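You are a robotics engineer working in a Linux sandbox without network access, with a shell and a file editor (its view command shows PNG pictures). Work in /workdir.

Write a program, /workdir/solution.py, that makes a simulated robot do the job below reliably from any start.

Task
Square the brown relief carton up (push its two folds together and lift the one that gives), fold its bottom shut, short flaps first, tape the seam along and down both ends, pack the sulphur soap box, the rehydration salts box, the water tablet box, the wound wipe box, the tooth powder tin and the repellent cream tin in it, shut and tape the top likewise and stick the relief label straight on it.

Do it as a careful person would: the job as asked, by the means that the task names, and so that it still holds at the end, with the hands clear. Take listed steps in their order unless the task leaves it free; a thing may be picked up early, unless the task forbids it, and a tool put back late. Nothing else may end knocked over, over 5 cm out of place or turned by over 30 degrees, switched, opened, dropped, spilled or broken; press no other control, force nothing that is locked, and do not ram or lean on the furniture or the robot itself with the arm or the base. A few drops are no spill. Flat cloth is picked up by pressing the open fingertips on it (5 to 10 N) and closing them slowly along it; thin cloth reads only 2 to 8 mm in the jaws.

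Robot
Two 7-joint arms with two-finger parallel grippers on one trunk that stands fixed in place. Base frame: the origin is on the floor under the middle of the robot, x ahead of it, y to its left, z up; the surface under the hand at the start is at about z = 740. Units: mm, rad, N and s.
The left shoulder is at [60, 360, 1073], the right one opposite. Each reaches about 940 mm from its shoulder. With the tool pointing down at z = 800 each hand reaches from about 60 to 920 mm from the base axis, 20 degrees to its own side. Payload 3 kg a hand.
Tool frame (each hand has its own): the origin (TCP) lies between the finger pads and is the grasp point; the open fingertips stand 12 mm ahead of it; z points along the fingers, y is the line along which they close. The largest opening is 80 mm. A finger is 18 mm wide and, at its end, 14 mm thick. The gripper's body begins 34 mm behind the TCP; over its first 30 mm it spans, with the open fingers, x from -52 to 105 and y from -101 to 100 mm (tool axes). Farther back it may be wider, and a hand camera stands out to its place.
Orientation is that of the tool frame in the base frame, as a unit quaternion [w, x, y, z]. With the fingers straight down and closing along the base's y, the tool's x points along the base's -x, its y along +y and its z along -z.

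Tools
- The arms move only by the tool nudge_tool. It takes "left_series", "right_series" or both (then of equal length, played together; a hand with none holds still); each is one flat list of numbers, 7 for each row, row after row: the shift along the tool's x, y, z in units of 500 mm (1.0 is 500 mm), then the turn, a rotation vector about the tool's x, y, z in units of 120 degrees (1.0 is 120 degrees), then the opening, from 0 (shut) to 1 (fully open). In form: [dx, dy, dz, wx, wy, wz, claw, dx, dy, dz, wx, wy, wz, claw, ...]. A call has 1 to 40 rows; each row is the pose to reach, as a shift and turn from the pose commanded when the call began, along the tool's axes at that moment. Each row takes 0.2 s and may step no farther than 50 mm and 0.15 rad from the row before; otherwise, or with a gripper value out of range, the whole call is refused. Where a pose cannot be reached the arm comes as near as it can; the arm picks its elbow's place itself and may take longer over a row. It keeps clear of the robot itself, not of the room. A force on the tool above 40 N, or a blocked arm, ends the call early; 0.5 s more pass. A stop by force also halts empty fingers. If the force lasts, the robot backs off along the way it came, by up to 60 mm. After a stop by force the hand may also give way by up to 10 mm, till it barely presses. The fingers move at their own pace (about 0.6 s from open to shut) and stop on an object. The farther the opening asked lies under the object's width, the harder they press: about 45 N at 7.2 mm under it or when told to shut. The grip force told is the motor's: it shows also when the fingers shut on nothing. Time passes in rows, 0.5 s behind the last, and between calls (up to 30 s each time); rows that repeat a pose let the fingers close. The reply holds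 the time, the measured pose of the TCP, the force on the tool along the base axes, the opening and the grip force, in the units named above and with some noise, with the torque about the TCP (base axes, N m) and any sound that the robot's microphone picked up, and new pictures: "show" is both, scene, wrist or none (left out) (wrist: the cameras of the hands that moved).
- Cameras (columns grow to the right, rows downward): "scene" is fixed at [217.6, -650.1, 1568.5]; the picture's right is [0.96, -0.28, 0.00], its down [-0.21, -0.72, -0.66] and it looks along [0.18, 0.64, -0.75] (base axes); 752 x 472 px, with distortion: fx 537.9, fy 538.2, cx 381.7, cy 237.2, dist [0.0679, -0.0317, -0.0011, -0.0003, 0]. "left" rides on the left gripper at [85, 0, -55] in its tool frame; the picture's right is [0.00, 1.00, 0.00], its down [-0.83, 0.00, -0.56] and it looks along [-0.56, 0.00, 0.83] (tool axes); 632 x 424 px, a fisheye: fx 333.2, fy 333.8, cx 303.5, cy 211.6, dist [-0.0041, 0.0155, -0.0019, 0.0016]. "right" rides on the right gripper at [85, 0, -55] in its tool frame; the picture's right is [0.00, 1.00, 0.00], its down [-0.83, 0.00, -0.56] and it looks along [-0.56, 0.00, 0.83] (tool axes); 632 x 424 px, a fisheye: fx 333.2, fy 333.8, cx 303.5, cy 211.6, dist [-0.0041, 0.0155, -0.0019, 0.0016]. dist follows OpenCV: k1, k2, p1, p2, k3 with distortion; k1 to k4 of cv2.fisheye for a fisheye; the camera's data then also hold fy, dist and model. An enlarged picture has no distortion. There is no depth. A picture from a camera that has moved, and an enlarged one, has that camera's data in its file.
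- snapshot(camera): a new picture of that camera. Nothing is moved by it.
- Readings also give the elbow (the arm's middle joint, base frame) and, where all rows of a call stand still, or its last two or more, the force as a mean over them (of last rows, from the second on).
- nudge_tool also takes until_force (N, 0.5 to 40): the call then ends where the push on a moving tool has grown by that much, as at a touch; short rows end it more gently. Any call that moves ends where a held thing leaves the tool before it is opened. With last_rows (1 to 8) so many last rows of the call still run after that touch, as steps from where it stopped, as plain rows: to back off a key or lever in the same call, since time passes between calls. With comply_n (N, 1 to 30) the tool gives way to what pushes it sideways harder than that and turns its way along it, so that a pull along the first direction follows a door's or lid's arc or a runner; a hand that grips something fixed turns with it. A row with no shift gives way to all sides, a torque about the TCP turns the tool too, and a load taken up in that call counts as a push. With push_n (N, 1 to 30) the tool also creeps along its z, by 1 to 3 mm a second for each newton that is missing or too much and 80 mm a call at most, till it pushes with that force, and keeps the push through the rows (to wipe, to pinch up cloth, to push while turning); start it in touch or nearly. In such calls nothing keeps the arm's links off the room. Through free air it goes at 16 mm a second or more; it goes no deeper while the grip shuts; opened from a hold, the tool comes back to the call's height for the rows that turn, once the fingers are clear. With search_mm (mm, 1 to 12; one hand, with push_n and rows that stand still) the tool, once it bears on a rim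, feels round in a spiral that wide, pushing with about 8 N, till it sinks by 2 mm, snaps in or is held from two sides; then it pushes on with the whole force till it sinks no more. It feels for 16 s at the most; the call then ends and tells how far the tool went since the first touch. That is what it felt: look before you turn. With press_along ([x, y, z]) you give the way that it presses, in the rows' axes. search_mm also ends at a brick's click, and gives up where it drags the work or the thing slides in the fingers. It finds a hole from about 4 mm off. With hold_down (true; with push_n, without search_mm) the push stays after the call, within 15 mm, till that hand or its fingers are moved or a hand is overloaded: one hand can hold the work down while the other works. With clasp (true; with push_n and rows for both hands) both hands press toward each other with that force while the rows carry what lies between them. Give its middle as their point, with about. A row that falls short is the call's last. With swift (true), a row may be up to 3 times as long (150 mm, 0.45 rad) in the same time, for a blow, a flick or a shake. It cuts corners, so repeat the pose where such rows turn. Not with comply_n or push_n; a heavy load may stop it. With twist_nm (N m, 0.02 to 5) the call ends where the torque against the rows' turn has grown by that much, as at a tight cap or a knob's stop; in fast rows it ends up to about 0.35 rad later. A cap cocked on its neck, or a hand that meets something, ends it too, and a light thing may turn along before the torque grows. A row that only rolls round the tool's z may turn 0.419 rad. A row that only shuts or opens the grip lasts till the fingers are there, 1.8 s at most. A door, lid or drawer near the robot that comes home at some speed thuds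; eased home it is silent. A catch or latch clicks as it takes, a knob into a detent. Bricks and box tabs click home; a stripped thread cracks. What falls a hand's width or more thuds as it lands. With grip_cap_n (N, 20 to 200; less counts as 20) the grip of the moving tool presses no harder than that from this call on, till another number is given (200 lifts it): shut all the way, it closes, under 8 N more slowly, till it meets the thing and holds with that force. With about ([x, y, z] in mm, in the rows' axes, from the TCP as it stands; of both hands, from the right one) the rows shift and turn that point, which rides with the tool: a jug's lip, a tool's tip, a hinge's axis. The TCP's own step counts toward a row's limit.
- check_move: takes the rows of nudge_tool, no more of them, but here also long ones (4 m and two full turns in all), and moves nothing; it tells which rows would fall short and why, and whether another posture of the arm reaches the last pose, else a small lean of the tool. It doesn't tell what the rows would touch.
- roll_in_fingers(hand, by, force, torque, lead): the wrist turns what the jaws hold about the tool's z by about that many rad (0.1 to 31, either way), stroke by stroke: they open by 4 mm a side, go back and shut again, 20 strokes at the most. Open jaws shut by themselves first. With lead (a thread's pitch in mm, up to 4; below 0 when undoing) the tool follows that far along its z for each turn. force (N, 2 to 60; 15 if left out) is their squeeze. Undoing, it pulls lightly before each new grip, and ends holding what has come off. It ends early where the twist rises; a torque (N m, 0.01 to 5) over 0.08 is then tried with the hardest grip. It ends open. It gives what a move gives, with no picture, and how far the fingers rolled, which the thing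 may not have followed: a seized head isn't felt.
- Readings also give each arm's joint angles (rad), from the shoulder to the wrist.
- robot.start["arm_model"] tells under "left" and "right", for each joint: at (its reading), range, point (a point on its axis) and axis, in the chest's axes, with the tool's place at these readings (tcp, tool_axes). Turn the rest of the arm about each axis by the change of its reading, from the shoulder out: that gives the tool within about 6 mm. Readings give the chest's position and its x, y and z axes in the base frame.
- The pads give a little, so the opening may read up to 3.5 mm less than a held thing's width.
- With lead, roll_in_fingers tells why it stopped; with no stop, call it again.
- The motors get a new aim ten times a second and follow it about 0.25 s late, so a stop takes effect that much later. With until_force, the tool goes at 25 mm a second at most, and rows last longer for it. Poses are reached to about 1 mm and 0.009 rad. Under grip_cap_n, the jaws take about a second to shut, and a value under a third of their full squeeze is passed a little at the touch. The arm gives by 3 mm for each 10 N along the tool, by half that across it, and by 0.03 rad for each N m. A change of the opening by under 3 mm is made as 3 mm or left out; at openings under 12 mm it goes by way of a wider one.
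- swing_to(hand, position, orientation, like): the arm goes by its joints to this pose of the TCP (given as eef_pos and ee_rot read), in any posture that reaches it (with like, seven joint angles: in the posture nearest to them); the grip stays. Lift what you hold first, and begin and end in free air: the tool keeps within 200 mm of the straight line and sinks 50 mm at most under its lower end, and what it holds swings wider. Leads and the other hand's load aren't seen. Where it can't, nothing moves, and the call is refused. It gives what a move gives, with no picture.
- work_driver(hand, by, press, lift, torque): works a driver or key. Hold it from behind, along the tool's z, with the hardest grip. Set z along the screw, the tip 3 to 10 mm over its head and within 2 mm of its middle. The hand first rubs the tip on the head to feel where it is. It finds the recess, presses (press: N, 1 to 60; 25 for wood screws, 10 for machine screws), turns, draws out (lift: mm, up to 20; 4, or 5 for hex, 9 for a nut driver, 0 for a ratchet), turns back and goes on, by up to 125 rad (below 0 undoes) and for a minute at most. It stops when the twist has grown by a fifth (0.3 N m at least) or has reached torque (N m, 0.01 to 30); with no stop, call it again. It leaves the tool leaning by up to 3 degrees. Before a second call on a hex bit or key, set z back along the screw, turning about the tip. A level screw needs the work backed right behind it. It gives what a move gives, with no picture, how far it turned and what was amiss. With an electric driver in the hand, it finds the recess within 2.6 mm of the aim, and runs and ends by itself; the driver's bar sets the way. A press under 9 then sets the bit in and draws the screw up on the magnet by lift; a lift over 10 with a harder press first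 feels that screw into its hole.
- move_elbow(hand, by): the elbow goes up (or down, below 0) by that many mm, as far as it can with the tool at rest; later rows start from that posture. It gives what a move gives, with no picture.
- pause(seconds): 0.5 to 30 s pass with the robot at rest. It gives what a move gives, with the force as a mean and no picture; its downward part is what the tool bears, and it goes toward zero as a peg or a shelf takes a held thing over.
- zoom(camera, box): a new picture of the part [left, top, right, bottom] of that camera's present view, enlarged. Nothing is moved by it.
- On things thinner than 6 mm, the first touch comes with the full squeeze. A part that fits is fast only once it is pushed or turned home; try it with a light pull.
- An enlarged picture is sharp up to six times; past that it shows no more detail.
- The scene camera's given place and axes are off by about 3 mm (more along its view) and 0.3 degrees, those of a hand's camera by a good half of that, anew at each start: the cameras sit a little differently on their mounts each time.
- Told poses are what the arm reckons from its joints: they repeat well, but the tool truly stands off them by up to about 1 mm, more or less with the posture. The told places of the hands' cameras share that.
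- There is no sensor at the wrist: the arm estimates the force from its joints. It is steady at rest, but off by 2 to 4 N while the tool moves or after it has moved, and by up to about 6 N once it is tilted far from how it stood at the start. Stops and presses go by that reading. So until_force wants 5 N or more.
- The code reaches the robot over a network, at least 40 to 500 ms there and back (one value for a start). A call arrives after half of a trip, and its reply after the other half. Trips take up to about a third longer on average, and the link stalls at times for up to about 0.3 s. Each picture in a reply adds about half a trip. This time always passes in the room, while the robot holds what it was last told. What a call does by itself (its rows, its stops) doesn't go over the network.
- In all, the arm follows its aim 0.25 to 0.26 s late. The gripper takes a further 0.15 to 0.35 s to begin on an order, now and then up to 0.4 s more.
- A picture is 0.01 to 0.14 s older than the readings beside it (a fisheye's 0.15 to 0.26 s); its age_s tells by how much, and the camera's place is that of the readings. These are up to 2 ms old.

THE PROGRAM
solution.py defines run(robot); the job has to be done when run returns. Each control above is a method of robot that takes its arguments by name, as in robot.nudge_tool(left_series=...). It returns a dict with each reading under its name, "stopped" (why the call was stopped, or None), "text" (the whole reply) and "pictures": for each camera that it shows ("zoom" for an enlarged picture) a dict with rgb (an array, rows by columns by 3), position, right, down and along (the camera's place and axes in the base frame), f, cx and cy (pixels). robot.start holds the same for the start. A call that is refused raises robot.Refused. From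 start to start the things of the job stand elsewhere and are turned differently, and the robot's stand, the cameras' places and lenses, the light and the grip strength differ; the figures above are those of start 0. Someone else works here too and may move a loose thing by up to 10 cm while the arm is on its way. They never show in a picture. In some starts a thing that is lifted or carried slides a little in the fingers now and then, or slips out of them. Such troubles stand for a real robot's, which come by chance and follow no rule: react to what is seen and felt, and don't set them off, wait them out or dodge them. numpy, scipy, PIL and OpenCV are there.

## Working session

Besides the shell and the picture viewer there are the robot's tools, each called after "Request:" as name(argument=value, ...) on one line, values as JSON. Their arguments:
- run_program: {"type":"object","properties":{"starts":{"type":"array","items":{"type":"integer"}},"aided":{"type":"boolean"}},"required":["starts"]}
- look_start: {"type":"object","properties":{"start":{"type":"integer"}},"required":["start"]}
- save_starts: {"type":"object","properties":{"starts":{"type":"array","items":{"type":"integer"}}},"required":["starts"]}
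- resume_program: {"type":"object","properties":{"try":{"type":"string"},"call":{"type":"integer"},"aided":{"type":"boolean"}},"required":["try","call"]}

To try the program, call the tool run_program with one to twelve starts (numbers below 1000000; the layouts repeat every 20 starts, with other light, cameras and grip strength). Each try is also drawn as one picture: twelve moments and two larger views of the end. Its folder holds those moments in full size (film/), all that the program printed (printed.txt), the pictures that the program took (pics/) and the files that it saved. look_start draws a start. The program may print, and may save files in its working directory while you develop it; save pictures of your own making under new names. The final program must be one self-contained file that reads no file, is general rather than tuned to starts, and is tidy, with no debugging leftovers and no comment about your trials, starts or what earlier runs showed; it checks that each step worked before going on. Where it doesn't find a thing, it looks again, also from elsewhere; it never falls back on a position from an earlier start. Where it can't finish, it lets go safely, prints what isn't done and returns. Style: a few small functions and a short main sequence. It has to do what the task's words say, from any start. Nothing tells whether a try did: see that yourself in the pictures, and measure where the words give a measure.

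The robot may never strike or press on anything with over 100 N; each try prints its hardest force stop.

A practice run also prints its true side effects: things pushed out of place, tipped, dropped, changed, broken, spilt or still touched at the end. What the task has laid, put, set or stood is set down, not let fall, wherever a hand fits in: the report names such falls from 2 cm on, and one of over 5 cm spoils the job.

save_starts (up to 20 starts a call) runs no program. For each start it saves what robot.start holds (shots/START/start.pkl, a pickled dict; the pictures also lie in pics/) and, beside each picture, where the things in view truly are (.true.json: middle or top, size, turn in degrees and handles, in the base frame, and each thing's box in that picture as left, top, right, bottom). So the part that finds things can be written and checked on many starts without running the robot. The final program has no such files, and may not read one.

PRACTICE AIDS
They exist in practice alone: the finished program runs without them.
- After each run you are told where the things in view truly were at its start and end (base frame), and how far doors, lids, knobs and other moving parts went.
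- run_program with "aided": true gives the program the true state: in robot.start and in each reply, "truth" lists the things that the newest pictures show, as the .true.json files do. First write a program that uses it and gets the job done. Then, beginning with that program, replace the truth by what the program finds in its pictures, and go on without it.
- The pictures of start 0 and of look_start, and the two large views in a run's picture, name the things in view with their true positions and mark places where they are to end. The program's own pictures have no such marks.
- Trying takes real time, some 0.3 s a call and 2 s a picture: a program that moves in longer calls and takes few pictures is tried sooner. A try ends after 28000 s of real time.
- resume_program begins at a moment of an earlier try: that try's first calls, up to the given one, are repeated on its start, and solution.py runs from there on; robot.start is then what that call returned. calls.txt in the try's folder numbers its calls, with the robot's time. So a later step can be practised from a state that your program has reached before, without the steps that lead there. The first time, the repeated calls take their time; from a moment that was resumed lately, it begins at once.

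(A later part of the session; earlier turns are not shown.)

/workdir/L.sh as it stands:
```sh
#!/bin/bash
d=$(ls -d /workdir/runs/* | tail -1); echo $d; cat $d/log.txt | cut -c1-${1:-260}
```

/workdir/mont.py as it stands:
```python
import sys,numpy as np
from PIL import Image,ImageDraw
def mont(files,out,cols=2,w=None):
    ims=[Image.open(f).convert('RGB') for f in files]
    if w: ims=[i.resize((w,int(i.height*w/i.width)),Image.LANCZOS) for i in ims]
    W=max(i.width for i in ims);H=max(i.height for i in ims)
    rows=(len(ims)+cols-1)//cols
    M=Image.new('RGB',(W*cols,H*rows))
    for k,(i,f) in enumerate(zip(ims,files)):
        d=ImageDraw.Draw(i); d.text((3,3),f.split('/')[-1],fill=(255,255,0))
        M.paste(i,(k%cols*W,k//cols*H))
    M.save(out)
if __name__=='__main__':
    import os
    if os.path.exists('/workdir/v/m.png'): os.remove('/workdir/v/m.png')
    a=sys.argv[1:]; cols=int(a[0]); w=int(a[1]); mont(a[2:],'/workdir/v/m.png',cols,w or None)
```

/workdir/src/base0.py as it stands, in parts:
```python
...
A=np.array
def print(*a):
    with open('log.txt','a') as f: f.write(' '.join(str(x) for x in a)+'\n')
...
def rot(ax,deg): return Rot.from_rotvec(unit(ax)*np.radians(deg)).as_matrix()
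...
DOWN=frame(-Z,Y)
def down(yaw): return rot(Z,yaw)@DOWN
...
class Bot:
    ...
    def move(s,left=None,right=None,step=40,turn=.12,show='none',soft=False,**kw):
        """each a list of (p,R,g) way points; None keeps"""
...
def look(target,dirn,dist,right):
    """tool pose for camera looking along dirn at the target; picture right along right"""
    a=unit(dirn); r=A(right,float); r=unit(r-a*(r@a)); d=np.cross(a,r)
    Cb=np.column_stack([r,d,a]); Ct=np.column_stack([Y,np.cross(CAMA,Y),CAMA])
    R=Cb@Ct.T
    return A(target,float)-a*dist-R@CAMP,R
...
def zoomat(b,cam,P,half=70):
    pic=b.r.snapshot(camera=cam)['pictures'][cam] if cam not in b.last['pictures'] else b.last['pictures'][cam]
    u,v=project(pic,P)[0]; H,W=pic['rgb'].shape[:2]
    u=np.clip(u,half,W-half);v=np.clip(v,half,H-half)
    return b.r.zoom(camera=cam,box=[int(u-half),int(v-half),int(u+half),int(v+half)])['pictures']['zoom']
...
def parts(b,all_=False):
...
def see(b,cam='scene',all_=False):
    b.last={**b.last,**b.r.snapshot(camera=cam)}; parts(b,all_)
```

```bash
cd /workdir; cat > src/gun.py <<'EOF'
sd=lambda a:np.sin(np.radians(a)); cd=lambda a:np.cos(np.radians(a))
ROLLER=A([139,-52,30.])
def pickgun(b,g,ga=-45,phi=0,flip=False):
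    Rg=rot(Z,g['yaw']); o=A([*g['centre'][:2],740])
    gp=A([ga,-19.5,30.]); Rt=rot(Y,-phi)@down(180 if flip else 0)
    p=o+Rg@gp; R=Rg@Rt
    b.move(right=[(p+[0,0,150],R,60),(p+[0,0,50],R)])
    b.move(right=(p,R),step=15)
    b.move(right=[(p,R,0)]*5)
    b.move(right=(p+[0,0,40],R),step=10,show='both'); parts(b,True)
    return gp,Rt
def gunpose(grip,roller,Rg):
    gp,Rt=grip
    return A(roller,float)+Rg@(gp-ROLLER),Rg@Rt
def RG(psi):
    a=A([sd(psi),0,-cd(psi)]); r=A([cd(psi),0,sd(psi)]); return np.column_stack([a,r,np.cross(a,r)])
EOF
cat > src/e1.py <<'EOF'
def main(b):
    g={'centre':[427,-501,769],'yaw':2}
    grip=pickgun(b,g)
    b.move(right=(b.cmd['right'][0]+[0,0,230],None))
    b.move(right=gunpose(grip,[520,-300,860],RG(20)),left=([330,-20,850],down(-90),80),show='both'); parts(b,True)
    b.move(left=([330,-20,775],None))
    b.move(left=([330,-20,750],None),step=3,until_force=6)
    b.move(left=(b.cmd['left'][0]-[0,0,5],None))
    b.move(right=gunpose(grip,[520,-300,785],RG(20)))
    b.move(right=gunpose(grip,[520,-300,750],RG(20)),step=3,until_force=6)
    z=b.cmd['right'][0][2]-gunpose(grip,[0,0,0],RG(20))[0][2]; print('z',z)
    b.move(right=[gunpose(grip,[520,-300,z-3],RG(20))]*3,show='scene'); parts(b,True)
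    for x in(490,440,380):
        b.move(right=gunpose(grip,[x,-300,z-3],RG(20)),step=6,show='scene'); parts(b,True)
    b.move(right=gunpose(grip,[370,-300,z+30],RG(20)),step=6,show='scene'); parts(b,True)
    b.move(left=([330,-20,850],None))
    b.move(left=look([420,-300,780],[0,-1,-.5],300,-X),show='wrist')
    zoomat(b,'left',[420,-300,780],130)
EOF
cat src/base0.py src/gun.py src/e1.py > solution.py
```

```text
(no output)
```

Request:
run_program(starts=[3], aided=true)

```text
start 3: the program ran to its end; ended at 38 s after 20 calls; force stops 0; side effects: relief gun is still touched; relief label is still touched; picture: runs/012_start3/film.png
truly, at the start (base frame, mm): brown relief carton middle [403.0, -85.0, 742.0], turned -90.0 degrees; sulphur soap box middle [290.0, 134.0, 754.0], turned 53.0 degrees; brown relief carton inside top [363.0, -85.0, 838.0], turned -90.0 degrees; rehydration salts box middle [424.0, 316.0, 756.0], turned 82.0 degrees; water tablet box middle [286.0, 251.0, 752.0], turned -121.0 degrees; wound wipe box middle [397.0, 193.0, 755.0], turned 33.0 degrees; tooth powder tin middle [543.0, 265.0, 757.0], turned -21.0 degrees; repellent cream tin middle [629.0, 251.0, 754.0], turned -128.0 degrees; relief label middle [516.0, 116.0, 815.0], turned -90.0 degrees; carton leaflet middle [757.0, -180.0, 873.0], turned -90.0 degrees; brown relief carton left top flap middle [493.0, -70.0, 749.0], turned to 0.0 degrees (shut 90.0, open 0.0); brown relief carton front top flap middle [497.0, -85.0, 742.0], turned to 0.0 degrees (shut 90.0, open 0.0); brown relief carton back top flap middle [497.0, -275.0, 752.0], turned to 0.0 degrees (shut 90.0, open 0.0); label feeder middle [544.0, 116.0, 777.0], turned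 -90.0 degrees; brown relief carton left wall middle [403.0, -70.0, 749.0], turned to 2.0 degrees (shut 90.0, open 0.0); brown relief carton back wall middle [403.0, -275.0, 752.0], turned to 178.0 degrees (shut 90.0, open 0.0)
truly, at the end (base frame, mm): sulphur soap box middle [290.0, 134.0, 754.0], turned 53.0 degrees; brown relief carton inside top [364.0, -85.0, 838.0], turned -90.0 degrees; rehydration salts box middle [424.0, 316.0, 756.0], turned 82.0 degrees; water tablet box middle [286.0, 251.0, 752.0], turned -121.0 degrees; wound wipe box middle [397.0, 193.0, 755.0], turned 33.0 degrees; tooth powder tin middle [543.0, 265.0, 757.0], turned -21.0 degrees; relief label middle [516.0, 116.0, 815.0], turned -90.0 degrees; red tape gun middle [369.0, -284.0, 943.0], turned 44.0 degrees; brown relief carton left wall middle [403.0, -70.0, 749.0], turned to 2.0 degrees (shut 90.0, open 0.0); brown relief carton left bottom flap middle [313.0, -70.0, 749.0], turned to 0.3 degrees (shut 90.0, open 0.0); brown relief carton front bottom flap middle [310.0, -85.0, 742.0], turned to 0.0 degrees (shut 90.0, open 0.0); brown relief carton left top flap middle [493.0, -70.0, 749.0], turned to 0.0 degrees (shut 90.0, open 0.0); brown relief carton front top flap middle [497.0, -86.0, 742.0], turned to 0.0 degrees (shut 90.0, open 0.0); brown relief carton back wall middle [403.0, -275.0, 752.0], turned to 178.0 degrees (shut 90.0, open 0.0); brown relief carton back bottom flap middle [309.0, -275.0, 752.0], turned to 0.0 degrees (shut 90.0, open 0.0); brown relief carton back top flap middle [497.0, -275.0, 752.0], turned to 0.3 degrees (shut 90.0, open 0.0)
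truly, parts that move: brown relief carton left top flap turns from 90 (shut) to 0 (open) degrees: 0 at the start, 0 to 0 on the way, 0 at the end; brown relief carton front top flap turns from 90 (shut) to 0 (open) degrees: 0 at the start, 0 to 0 on the way, 0 at the end; brown relief carton back top flap turns from 90 (shut) to 0 (open) degrees: 0 at the start, 0 to 0.5 on the way, 0.3 at the end; brown relief carton left wall turns from 90 (shut) to 0 (open) degrees: 2 at the start, 2 to 2 on the way, 2 at the end; brown relief carton back wall turns from 90 (shut) to 0 (open) degrees: 178 at the start, 178 to 178 on the way, 178 at the end; brown relief carton back bottom flap turns from 90 (shut) to 0 (open) degrees: 0 at the start, 0 to 0 on the way, 0 at the end; brown relief carton front bottom flap turns from 90 (shut) to 0 (open) degrees: 0 at the start, 0 to 0 on the way, 0 at the end; brown relief carton right wall turns from 90 (shut) to 0 (open) degrees: 2 at the start, 2 to 2 on the way, 2 at the end
```

```bash
cd /workdir; ./L.sh 400 | sed 's/ | [a-z]* -\?[0-9]*\b//g' ; d=$(ls -d runs/* | tail -1); python3 mont.py 2 600 $(ls $d/pics/*scene.png | tail -1) $(ls $d/pics/*zoom.png | tail -1)
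```

```text
/workdir/runs/012_start3
[4] r [382, -522, 820] e[0, 0, 0] 0.01 F[-1, 0, 1] 
[5] r [383, -522, 770] e[0, 0, 0] 0.01 F[0, -1, 1] 
[8] r [383, -522, 769] e[0, 0, -1] 0.00 F[1, -1, 1] w22.1 g23.6 
[9] r [383, -522, 809] e[0, 0, -1] 0.00 F[-1, 0, -4] w22.1 g24.2 
   T C [403.0, -85.0, 742.0] yaw -90.0 tilt 0tape gun [427.0, -503.0, 808.0] 2.0 0 [307.0, 125.0, 58.0]label [516.0, 116.0, 815.0] -90.0 0 [91.0, 110.0, 0.0]
[11] r [382, -523, 1040] e[0, -1, 0] 0.00 F[1, -1, -5] w22.1 g24.1 
[15] l [329, -20, 850] e[-1, 0, 0] 0.00 F[0, -3, 0] 
[15] r [488, -300, 1044] e[0, 0, 0] 0.00 F[5, 1, -4] w21.8 g24.3 
   T C [403.0, -85.0, 742.0] yaw -90.0 tilt 0tape gun [519.0, -285.0, 1011.0] 45.0 108 [307.0, 125.0, 58.0]label [516.0, 116.0, 815.0] -90.0 0 [91.0, 110.0, 0.0]
[16] l [330, -20, 775] e[0, 0, 0] 0.00 F[0, -1, 2] 
[18] l [330, -20, 762] e[0, 0, 12] 0.00 F[1, -1, 2] in row 7 (left hand): the force on the tool changed by as much as was as
[18] l [330, -20, 761] e[0, 0, 4] 0.00 F[0, 2, 13] 
[20] r [488, -300, 968] e[1, 0, -1] 0.01 F[3, 3, -4] w21.8 g23.8 
[22] r [488, -300, 946] e[0, 0, 12] 0.01 F[4, 3, -2] w21.8 g24.3 in row 10 (right hand): the force on the tool changed by as much as was 
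z 762.1809031173086
[23] r [488, -300, 946] e[0, 0, 2] 0.01 F[3, 3, 5] w21.8 g24.0 
   T C [403.0, -85.0, 742.0] yaw -90.0 tilt 0tape gun [520.0, -285.0, 912.0] 45.0 108 [307.0, 125.0, 58.0]label [516.0, 116.0, 815.0] -90.0 0 [91.0, 110.0, 0.0]
[25] r [458, -300, 945] e[1, 0, 2] 0.02 F[5, 4, 4] w22.1 g23.6 
   T C [403.0, -85.0, 742.0] yaw -90.0 tilt 0tape gun [490.0, -284.0, 913.0] 44.0 108 [307.0, 125.0, 58.0]label [516.0, 116.0, 815.0] -90.0 0 [91.0, 110.0, 0.0]
[27] r [409, -300, 946] e[1, 0, 3] 0.02 F[6, 3, 4] w22.1 g23.9 
   T C [403.0, -85.0, 742.0] yaw -90.0 tilt 0tape gun [441.0, -284.0, 913.0] 44.0 108 [307.0, 125.0, 58.0]label [516.0, 116.0, 815.0] -90.0 0 [91.0, 110.0, 0.0]
[30] r [349, -300, 946] e[1, 0, 2] 0.02 F[4, 3, 5] w22.1 g24.1 
   T C [403.0, -85.0, 742.0] yaw -90.0 tilt 0tape gun [381.0, -284.0, 913.0] 44.0 108 [307.0, 125.0, 58.0]label [516.0, 116.0, 815.0] -90.0 0 [91.0, 110.0, 0.0]
[32] r [338, -300, 977] e[1, 0, 0] 0.01 F[4, 3, -5] w22.1 g23.3 
   T C [403.0, -85.0, 742.0] yaw -90.0 tilt 0tape gun [370.0, -285.0, 943.0] 44.0 107 [307.0, 125.0, 58.0]label [516.0, 116.0, 815.0] -90.0 0 [91.0, 110.0, 0.0]
[33] l [330, -19, 854] e[0, 1, 4] 0.01 F[2, 0, -2] 
[37] l [386, -68, 847] e[-1, 0, 5] 0.01 F[0, -1, -5] 
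[38] l [396, -76, 847] e[-24, 21, 10] 0.89 F[0, -1, -2] in row 4 (left hand): the arm was blocked; the commanded pose is now the
   TEXT ['the left wrist leant on something, up to 12 N']
HALT stopped in row 4 (left hand): the arm was blocked; the commanded pose is now the measured onels: cannot access 'runs/012_start3/pics/*zoom.png': No such file or directory
```

View /workdir/v/m.png

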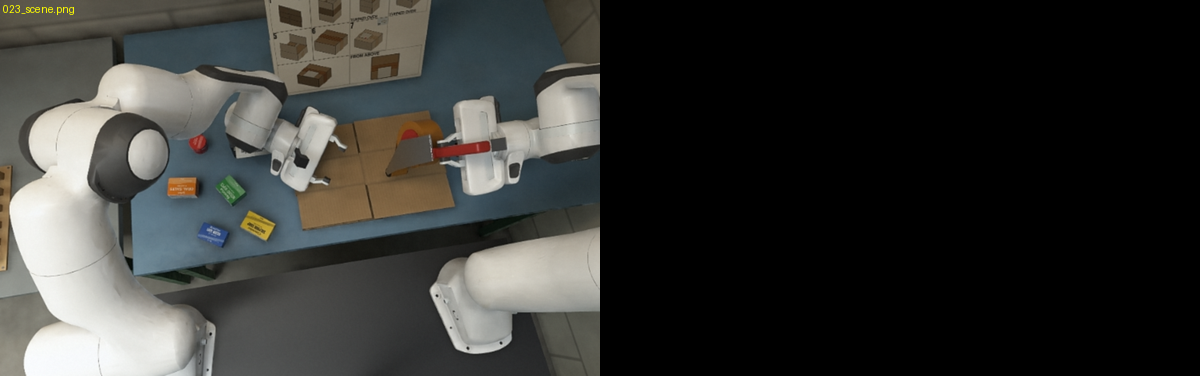

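```bash
cd /workdir; cat > src/e1.py <<'EOF'
def main(b):
    g={'centre':[427,-501,769],'yaw':2}
    grip=pickgun(b,g,ga=-45,phi=16)
    b.r.pause(seconds=2); b.move(right=[(None,None)]*4); print(b.last['right_torque'],b.last['right_force']); see(b,all_=True)
    b.move(right=(b.cmd['right'][0]+[0,0,230],None),show='scene'); parts(b,True)
    b.move(right=gunpose(grip,[520,-300,860],RG(20)),left=([330,-20,850],down(-90),80),show='both'); parts(b,True)
    b.move(left=([330,-20,775],None))
    b.move(left=([330,-20,750],None),step=3,until_force=6)
    b.move(left=(b.cmd['left'][0]-[0,0,5],None))
    b.move(right=gunpose(grip,[520,-300,785],RG(20)))
    b.move(right=gunpose(grip,[520,-300,750],RG(20)),step=3,until_force=6)
    z=b.cmd['right'][0][2]-gunpose(grip,[0,0,0],RG(20))[0][2]; print('z',z)
    b.move(right=[gunpose(grip,[520,-300,z-4],RG(20))]*3,show='scene'); parts(b,True)
    for x in(490,440,380):
        b.move(right=gunpose(grip,[x,-300,z-4],RG(20)),step=6,show='scene'); parts(b,True)
    b.move(right=gunpose(grip,[370,-300,z+30],RG(20)),step=6,show='scene'); parts(b,True)
    b.move(left=([330,-20,950],None))
    b.move(left=look([420,-300,780],[0,-1,-.9],330,X),show='wrist')
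    zoomat(b,'left',[420,-300,780],130)
EOF
cat src/base0.py src/gun.py src/e1.py > solution.py
```

```text
(no output)
```

Request:
run_program(starts=[3], aided=true)

```text
start 3: the program ran to its end; ended at 42 s after 22 calls; force stops 0; side effects: relief gun is still touched; picture: runs/013_start3/film.png
truly, at the start (base frame, mm): brown relief carton middle [403.0, -85.0, 742.0], turned -90.0 degrees; sulphur soap box middle [290.0, 134.0, 754.0], turned 53.0 degrees; brown relief carton inside top [363.0, -85.0, 838.0], turned -90.0 degrees; rehydration salts box middle [424.0, 316.0, 756.0], turned 82.0 degrees; water tablet box middle [286.0, 251.0, 752.0], turned -121.0 degrees; wound wipe box middle [397.0, 193.0, 755.0], turned 33.0 degrees; tooth powder tin middle [543.0, 265.0, 757.0], turned -21.0 degrees; repellent cream tin middle [629.0, 251.0, 754.0], turned -128.0 degrees; relief label middle [516.0, 116.0, 815.0], turned -90.0 degrees; carton leaflet middle [757.0, -180.0, 873.0], turned -90.0 degrees; brown relief carton left top flap middle [493.0, -70.0, 749.0], turned to 0.0 degrees (shut 90.0, open 0.0); brown relief carton front top flap middle [497.0, -85.0, 742.0], turned to 0.0 degrees (shut 90.0, open 0.0); brown relief carton back top flap middle [497.0, -275.0, 752.0], turned to 0.0 degrees (shut 90.0, open 0.0); label feeder middle [544.0, 116.0, 777.0], turned -90.0 degrees; brown relief carton left wall middle [403.0, -70.0, 749.0], turned to 2.0 degrees (shut 90.0, open 0.0); brown relief carton back wall middle [403.0, -275.0, 752.0], turned to 178.0 degrees (shut 90.0, open 0.0)
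truly, at the end (base frame, mm): brown relief carton middle [403.0, -86.0, 742.0], turned -90.0 degrees; sulphur soap box middle [290.0, 134.0, 754.0], turned 53.0 degrees; brown relief carton inside top [364.0, -85.0, 838.0], turned -90.0 degrees; water tablet box middle [286.0, 251.0, 752.0], turned -121.0 degrees; wound wipe box middle [397.0, 193.0, 755.0], turned 33.0 degrees; red tape gun middle [370.0, -299.0, 945.0], turned 6.0 degrees; brown relief carton back bottom flap middle [309.0, -275.0, 752.0], turned to 0.0 degrees (shut 90.0, open 0.0); brown relief carton left wall middle [403.0, -70.0, 749.0], turned to 2.0 degrees (shut 90.0, open 0.0); brown relief carton back wall middle [403.0, -275.0, 752.0], turned to 178.0 degrees (shut 90.0, open 0.0); brown relief carton left top flap middle [493.0, -71.0, 749.0], turned to 0.0 degrees (shut 90.0, open 0.0); brown relief carton front top flap middle [497.0, -86.0, 742.0], turned to 0.0 degrees (shut 90.0, open 0.0); brown relief carton left bottom flap middle [313.0, -70.0, 749.0], turned to 0.3 degrees (shut 90.0, open 0.0); brown relief carton front bottom flap middle [310.0, -85.0, 742.0], turned to 0.0 degrees (shut 90.0, open 0.0); brown relief carton back top flap middle [497.0, -276.0, 752.0], turned to 0.3 degrees (shut 90.0, open 0.0); label feeder middle [544.0, 116.0, 777.0], turned -90.0 degrees; carton leaflet middle [757.0, -180.0, 873.0], turned -90.0 degrees
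truly, parts that move: brown relief carton left top flap turns from 90 (shut) to 0 (open) degrees: 0 at the start, 0 to 0 on the way, 0 at the end; brown relief carton front top flap turns from 90 (shut) to 0 (open) degrees: 0 at the start, 0 to 0 on the way, 0 at the end; brown relief carton back top flap turns from 90 (shut) to 0 (open) degrees: 0 at the start, 0 to 0.4 on the way, 0.3 at the end; brown relief carton left wall turns from 90 (shut) to 0 (open) degrees: 2 at the start, 2 to 2 on the way, 2 at the end; brown relief carton back wall turns from 90 (shut) to 0 (open) degrees: 178 at the start, 178 to 178 on the way, 178 at the end; brown relief carton back bottom flap turns from 90 (shut) to 0 (open) degrees: 0 at the start, 0 to 0 on the way, 0 at the end; brown relief carton front bottom flap turns from 90 (shut) to 0 (open) degrees: 0 at the start, 0 to 0 on the way, 0 at the end; brown relief carton right wall turns from 90 (shut) to 0 (open) degrees: 2 at the start, 2 to 2 on the way, 2 at the end
```

```bash
cd /workdir; ./L.sh 400 | sed 's/.*red tape gun/  gun/; s/\[307.*//' ; d=$(ls -d runs/* | tail -1); python3 mont.py 2 600 $(ls $d/pics/*scene.png | tail -1) $(ls $d/pics/*zoom.png | tail -1)
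```

```text
/workdir/runs/013_start3
[4] r [383, -522, 820] e[0, 0, 0] 0.01 F[0, 1, 1] 
[6] r [382, -522, 769] e[-1, 0, -1] 0.00 F[-2, 1, 0] 
[8] r [382, -522, 769] e[-1, 0, -1] 0.00 F[-1, 1, 0] w22.1 g23.3 
[9] r [381, -522, 810] e[-1, 0, 0] 0.01 F[-2, 0, -4] w22.1 g23.8 
  gun [427.0, -503.0, 810.0] 2.0 0 
[14] r [383, -521, 810] e[0, 1, 0] 0.01 F[-2, 0, -4] w22.1 g24.0 
[-0.04, 0.12, 0.24] [-1.6, -0.5, -4.1]
  gun [428.0, -503.0, 810.0] 2.0 0 
[17] r [383, -523, 1039] e[0, -1, -1] 0.00 F[1, -1, -3] w22.1 g24.1 
  gun [429.0, -503.0, 1038.0] 2.0 2 
[22] l [330, -20, 850] e[0, 0, 0] 0.00 F[0, 1, -1] 
[22] r [487, -300, 1043] e[0, 0, -1] 0.00 F[4, 2, -5] w21.8 g24.2 
  gun [519.0, -298.0, 1006.0] 6.0 92 
[23] l [330, -20, 774] e[0, 0, 0] 0.00 F[-1, -1, 2] 
[25] l [330, -20, 761] e[0, 0, 11] 0.01 F[-1, -1, 1] in row 7 (left hand): the force on the tool changed by as much as was as
[26] l [330, -20, 761] e[0, 0, 5] 0.00 F[-4, 3, 13] 
[27] r [487, -300, 969] e[-1, 0, 0] 0.00 F[4, 2, -5] w21.8 g23.9 
[29] r [487, -299, 953] e[-1, 1, 19] 0.00 F[5, 2, -4] w21.8 g24.0 in row 8 (right hand): the force on the tool changed by as much as was a
z 769.2809031173085
[30] r [488, -300, 952] e[0, 0, 2] 0.01 F[4, 2, 3] w21.8 g23.8 
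  gun [521.0, -299.0, 915.0] 6.0 92 
[32] r [458, -300, 951] e[1, 0, 2] 0.02 F[5, 2, 4] w22.1 g23.7 
  gun [492.0, -299.0, 915.0] 5.0 92 
[34] r [409, -301, 952] e[1, -1, 2] 0.02 F[5, 3, 6] w22.1 g23.9 
  gun [442.0, -299.0, 915.0] 5.0 92 
[37] r [349, -301, 951] e[1, -1, 2] 0.02 F[5, 2, 6] w22.1 g24.2 
  gun [382.0, -299.0, 915.0] 5.0 92 
[39] r [337, -300, 983] e[0, 0, 0] 0.00 F[3, 2, -5] w22.1 g23.5 
  gun [370.0, -299.0, 946.0] 6.0 92 
[40] l [330, -19, 955] e[0, 1, 5] 0.01 F[1, -2, -2] 
[42] l [421, -150, 973] e[1, 0, 5] 0.01 F[0, 1, -1] 
```

View /workdir/v/m.png

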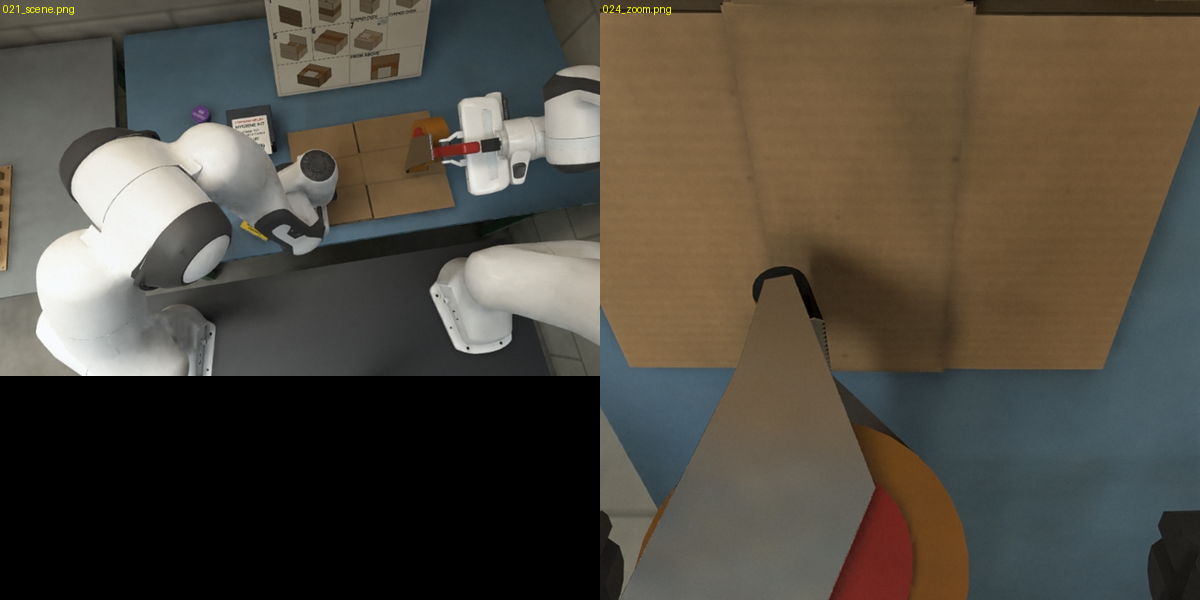

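```bash
cd /workdir; cat > src/e1.py <<'EOF'
def main(b):
    grip=(A([-45,-19.5,30.]),rot(Y,-18)@DOWN)
    b.move(left=look([400,-70,750],[0,-1,-1.2],380,X))
    def stroke(psi,x0,x1,y,zs):
        b.move(right=gunpose(grip,[x0,y,790],RG(psi)))
        b.move(right=gunpose(grip,[x0,y,750],RG(psi)),step=3,until_force=6)
        z=b.cmd['right'][0][2]-gunpose(grip,[0,0,0],RG(psi))[0][2]; print('z',z)
        b.move(right=[gunpose(grip,[x0,y,z-4],RG(psi))]*5)
        b.move(right=gunpose(grip,[x1,y,z-4],RG(psi)),step=5,show='scene'); parts(b,True)
        b.move(right=gunpose(grip,[x1,y,z+30],RG(psi)),step=6,show='scene'); parts(b,True)
        b.last['pictures']={}
        zoomat(b,'left',[400,y,770],110)
    stroke(20,420,340,-70,0)
    stroke(-35,430,350,-70,0)
EOF
cat src/base0.py src/gun.py src/e1.py > solution.py; cat runs/013_start3/calls.txt | tail -3
```

```text
20 40.4 s nudge_tool
21 41.8 s nudge_tool
22 41.9 s zoom
```

Request:
resume_program(try="013_start3", call=21, aided=true)

```text
start 3: the program ran to its end; ended at 68 s after 15 calls; force stops 0; side effects: relief gun is still touched; picture: runs/014_start3/film.png
truly, at the start (base frame, mm): brown relief carton middle [403.0, -85.0, 742.0], turned -90.0 degrees; sulphur soap box middle [290.0, 134.0, 754.0], turned 53.0 degrees; brown relief carton inside top [363.0, -85.0, 838.0], turned -90.0 degrees; rehydration salts box middle [424.0, 316.0, 756.0], turned 82.0 degrees; water tablet box middle [286.0, 251.0, 752.0], turned -121.0 degrees; wound wipe box middle [397.0, 193.0, 755.0], turned 33.0 degrees; tooth powder tin middle [543.0, 265.0, 757.0], turned -21.0 degrees; repellent cream tin middle [629.0, 251.0, 754.0], turned -128.0 degrees; relief label middle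 [516.0, 116.0, 815.0], turned -90.0 degrees; carton leaflet middle [757.0, -180.0, 873.0], turned -90.0 degrees; brown relief carton left top flap middle [493.0, -70.0, 749.0], turned to 0.0 degrees (shut 90.0, open 0.0); brown relief carton front top flap middle [497.0, -85.0, 742.0], turned to 0.0 degrees (shut 90.0, open 0.0); brown relief carton back top flap middle [497.0, -275.0, 752.0], turned to 0.0 degrees (shut 90.0, open 0.0); label feeder middle [544.0, 116.0, 777.0], turned -90.0 degrees; brown relief carton left wall middle [403.0, -70.0, 749.0], turned to 2.0 degrees (shut 90.0, open 0.0); brown relief carton back wall middle [403.0, -275.0, 752.0], turned to 178.0 degrees (shut 90.0, open 0.0)
truly, at the end (base frame, mm): brown relief carton middle [403.0, -86.0, 742.0], turned -90.0 degrees; sulphur soap box middle [290.0, 134.0, 754.0], turned 53.0 degrees; brown relief carton inside top [364.0, -85.0, 838.0], turned -90.0 degrees; rehydration salts box middle [424.0, 316.0, 756.0], turned 82.0 degrees; water tablet box middle [286.0, 251.0, 752.0], turned -121.0 degrees; wound wipe box middle [397.0, 193.0, 755.0], turned 33.0 degrees; tooth powder tin middle [543.0, 265.0, 757.0], turned -21.0 degrees; repellent cream tin middle [629.0, 251.0, 754.0], turned -128.0 degrees; relief label middle [516.0, 116.0, 815.0], turned -90.0 degrees; red tape gun middle [470.0, -71.0, 875.0], turned -179.0 degrees; brown relief carton left top flap middle [493.0, -71.0, 749.0], turned to 0.0 degrees (shut 90.0, open 0.0); brown relief carton front top flap middle [497.0, -86.0, 742.0], turned to 0.0 degrees (shut 90.0, open 0.0); brown relief carton left wall middle [403.0, -70.0, 749.0], turned to 2.0 degrees (shut 90.0, open 0.0); brown relief carton left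 bottom flap middle [313.0, -70.0, 749.0], turned to 0.3 degrees (shut 90.0, open 0.0); label feeder middle [544.0, 116.0, 777.0], turned -90.0 degrees; brown relief carton front bottom flap middle [310.0, -85.0, 742.0], turned to 0.0 degrees (shut 90.0, open 0.0)
truly, parts that move: brown relief carton left top flap turns from 90 (shut) to 0 (open) degrees: 0 at the start, 0 to 0 on the way, 0 at the end; brown relief carton front top flap turns from 90 (shut) to 0 (open) degrees: 0 at the start, 0 to 0 on the way, 0 at the end; brown relief carton back top flap turns from 90 (shut) to 0 (open) degrees: 0 at the start, 0 to 0.4 on the way, 0.3 at the end; brown relief carton left wall turns from 90 (shut) to 0 (open) degrees: 2 at the start, 2 to 2 on the way, 2 at the end; brown relief carton back wall turns from 90 (shut) to 0 (open) degrees: 178 at the start, 178 to 178 on the way, 178 at the end; brown relief carton back bottom flap turns from 90 (shut) to 0 (open) degrees: 0 at the start, 0 to 0 on the way, 0 at the end; brown relief carton front bottom flap turns from 90 (shut) to 0 (open) degrees: 0 at the start, 0 to 0 on the way, 0 at the end; brown relief carton left bottom flap turns from 90 (shut) to 0 (open) degrees: 0 at the start, 0 to 0.3 on the way, 0.3 at the end
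```

```bash
cd /workdir; ./L.sh 400 | sed 's/.*red tape gun/  gun/; s/\[307.*//' ; d=$(ls -d runs/* | tail -1); python3 mont.py 2 500 $(ls $d/pics/*zoom.png | tail -2)
```

```text
/workdir/runs/014_start3
[44] l [400, 84, 994] e[0, 0, -2] 0.02 F[0, -2, -1] 
[46] r [388, -70, 974] e[0, 0, 0] 0.00 F[4, 0, -4] w21.8 g23.4 
[48] r [388, -70, 951] e[0, 0, 17] 0.00 F[3, 2, -2] w21.8 g23.7 in row 11 (right hand): the force on the tool changed by as much as was 
z 766.8809031173087
[50] r [388, -70, 951] e[0, 0, 4] 0.00 F[2, 3, 6] w21.8 g23.8 
[54] r [309, -70, 950] e[1, 0, 3] 0.02 F[5, 3, 8] w22.1 g24.1 
  gun [342.0, -70.0, 913.0] 0.0 90 
[55] r [308, -70, 980] e[0, 0, -1] 0.00 F[4, 2, -5] w22.1 g23.5 
  gun [340.0, -70.0, 943.0] 0.0 90 
[58] r [562, -71, 921] e[0, -1, -1] 0.01 F[3, 2, -3] w22.1 g24.1 
[61] r [562, -70, 895] e[0, 0, 13] 0.02 F[3, 3, -2] w22.1 g23.9 in row 12 (right hand): the force on the tool changed by as much as was 
z 762.6172580322345
[62] r [562, -70, 891] e[0, 0, 0] 0.00 F[4, 3, 4] w22.4 g24.2 
[66] r [482, -70, 890] e[0, 0, -1] 0.00 F[4, 3, 2] w22.8 g24.4 
  gun [468.0, -71.0, 843.0] -179.0 89 
[68] r [481, -70, 922] e[-1, 0, -2] 0.02 F[5, 4, -5] w21.8 g23.9 
  gun [470.0, -71.0, 874.0] -179.0 90 
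```

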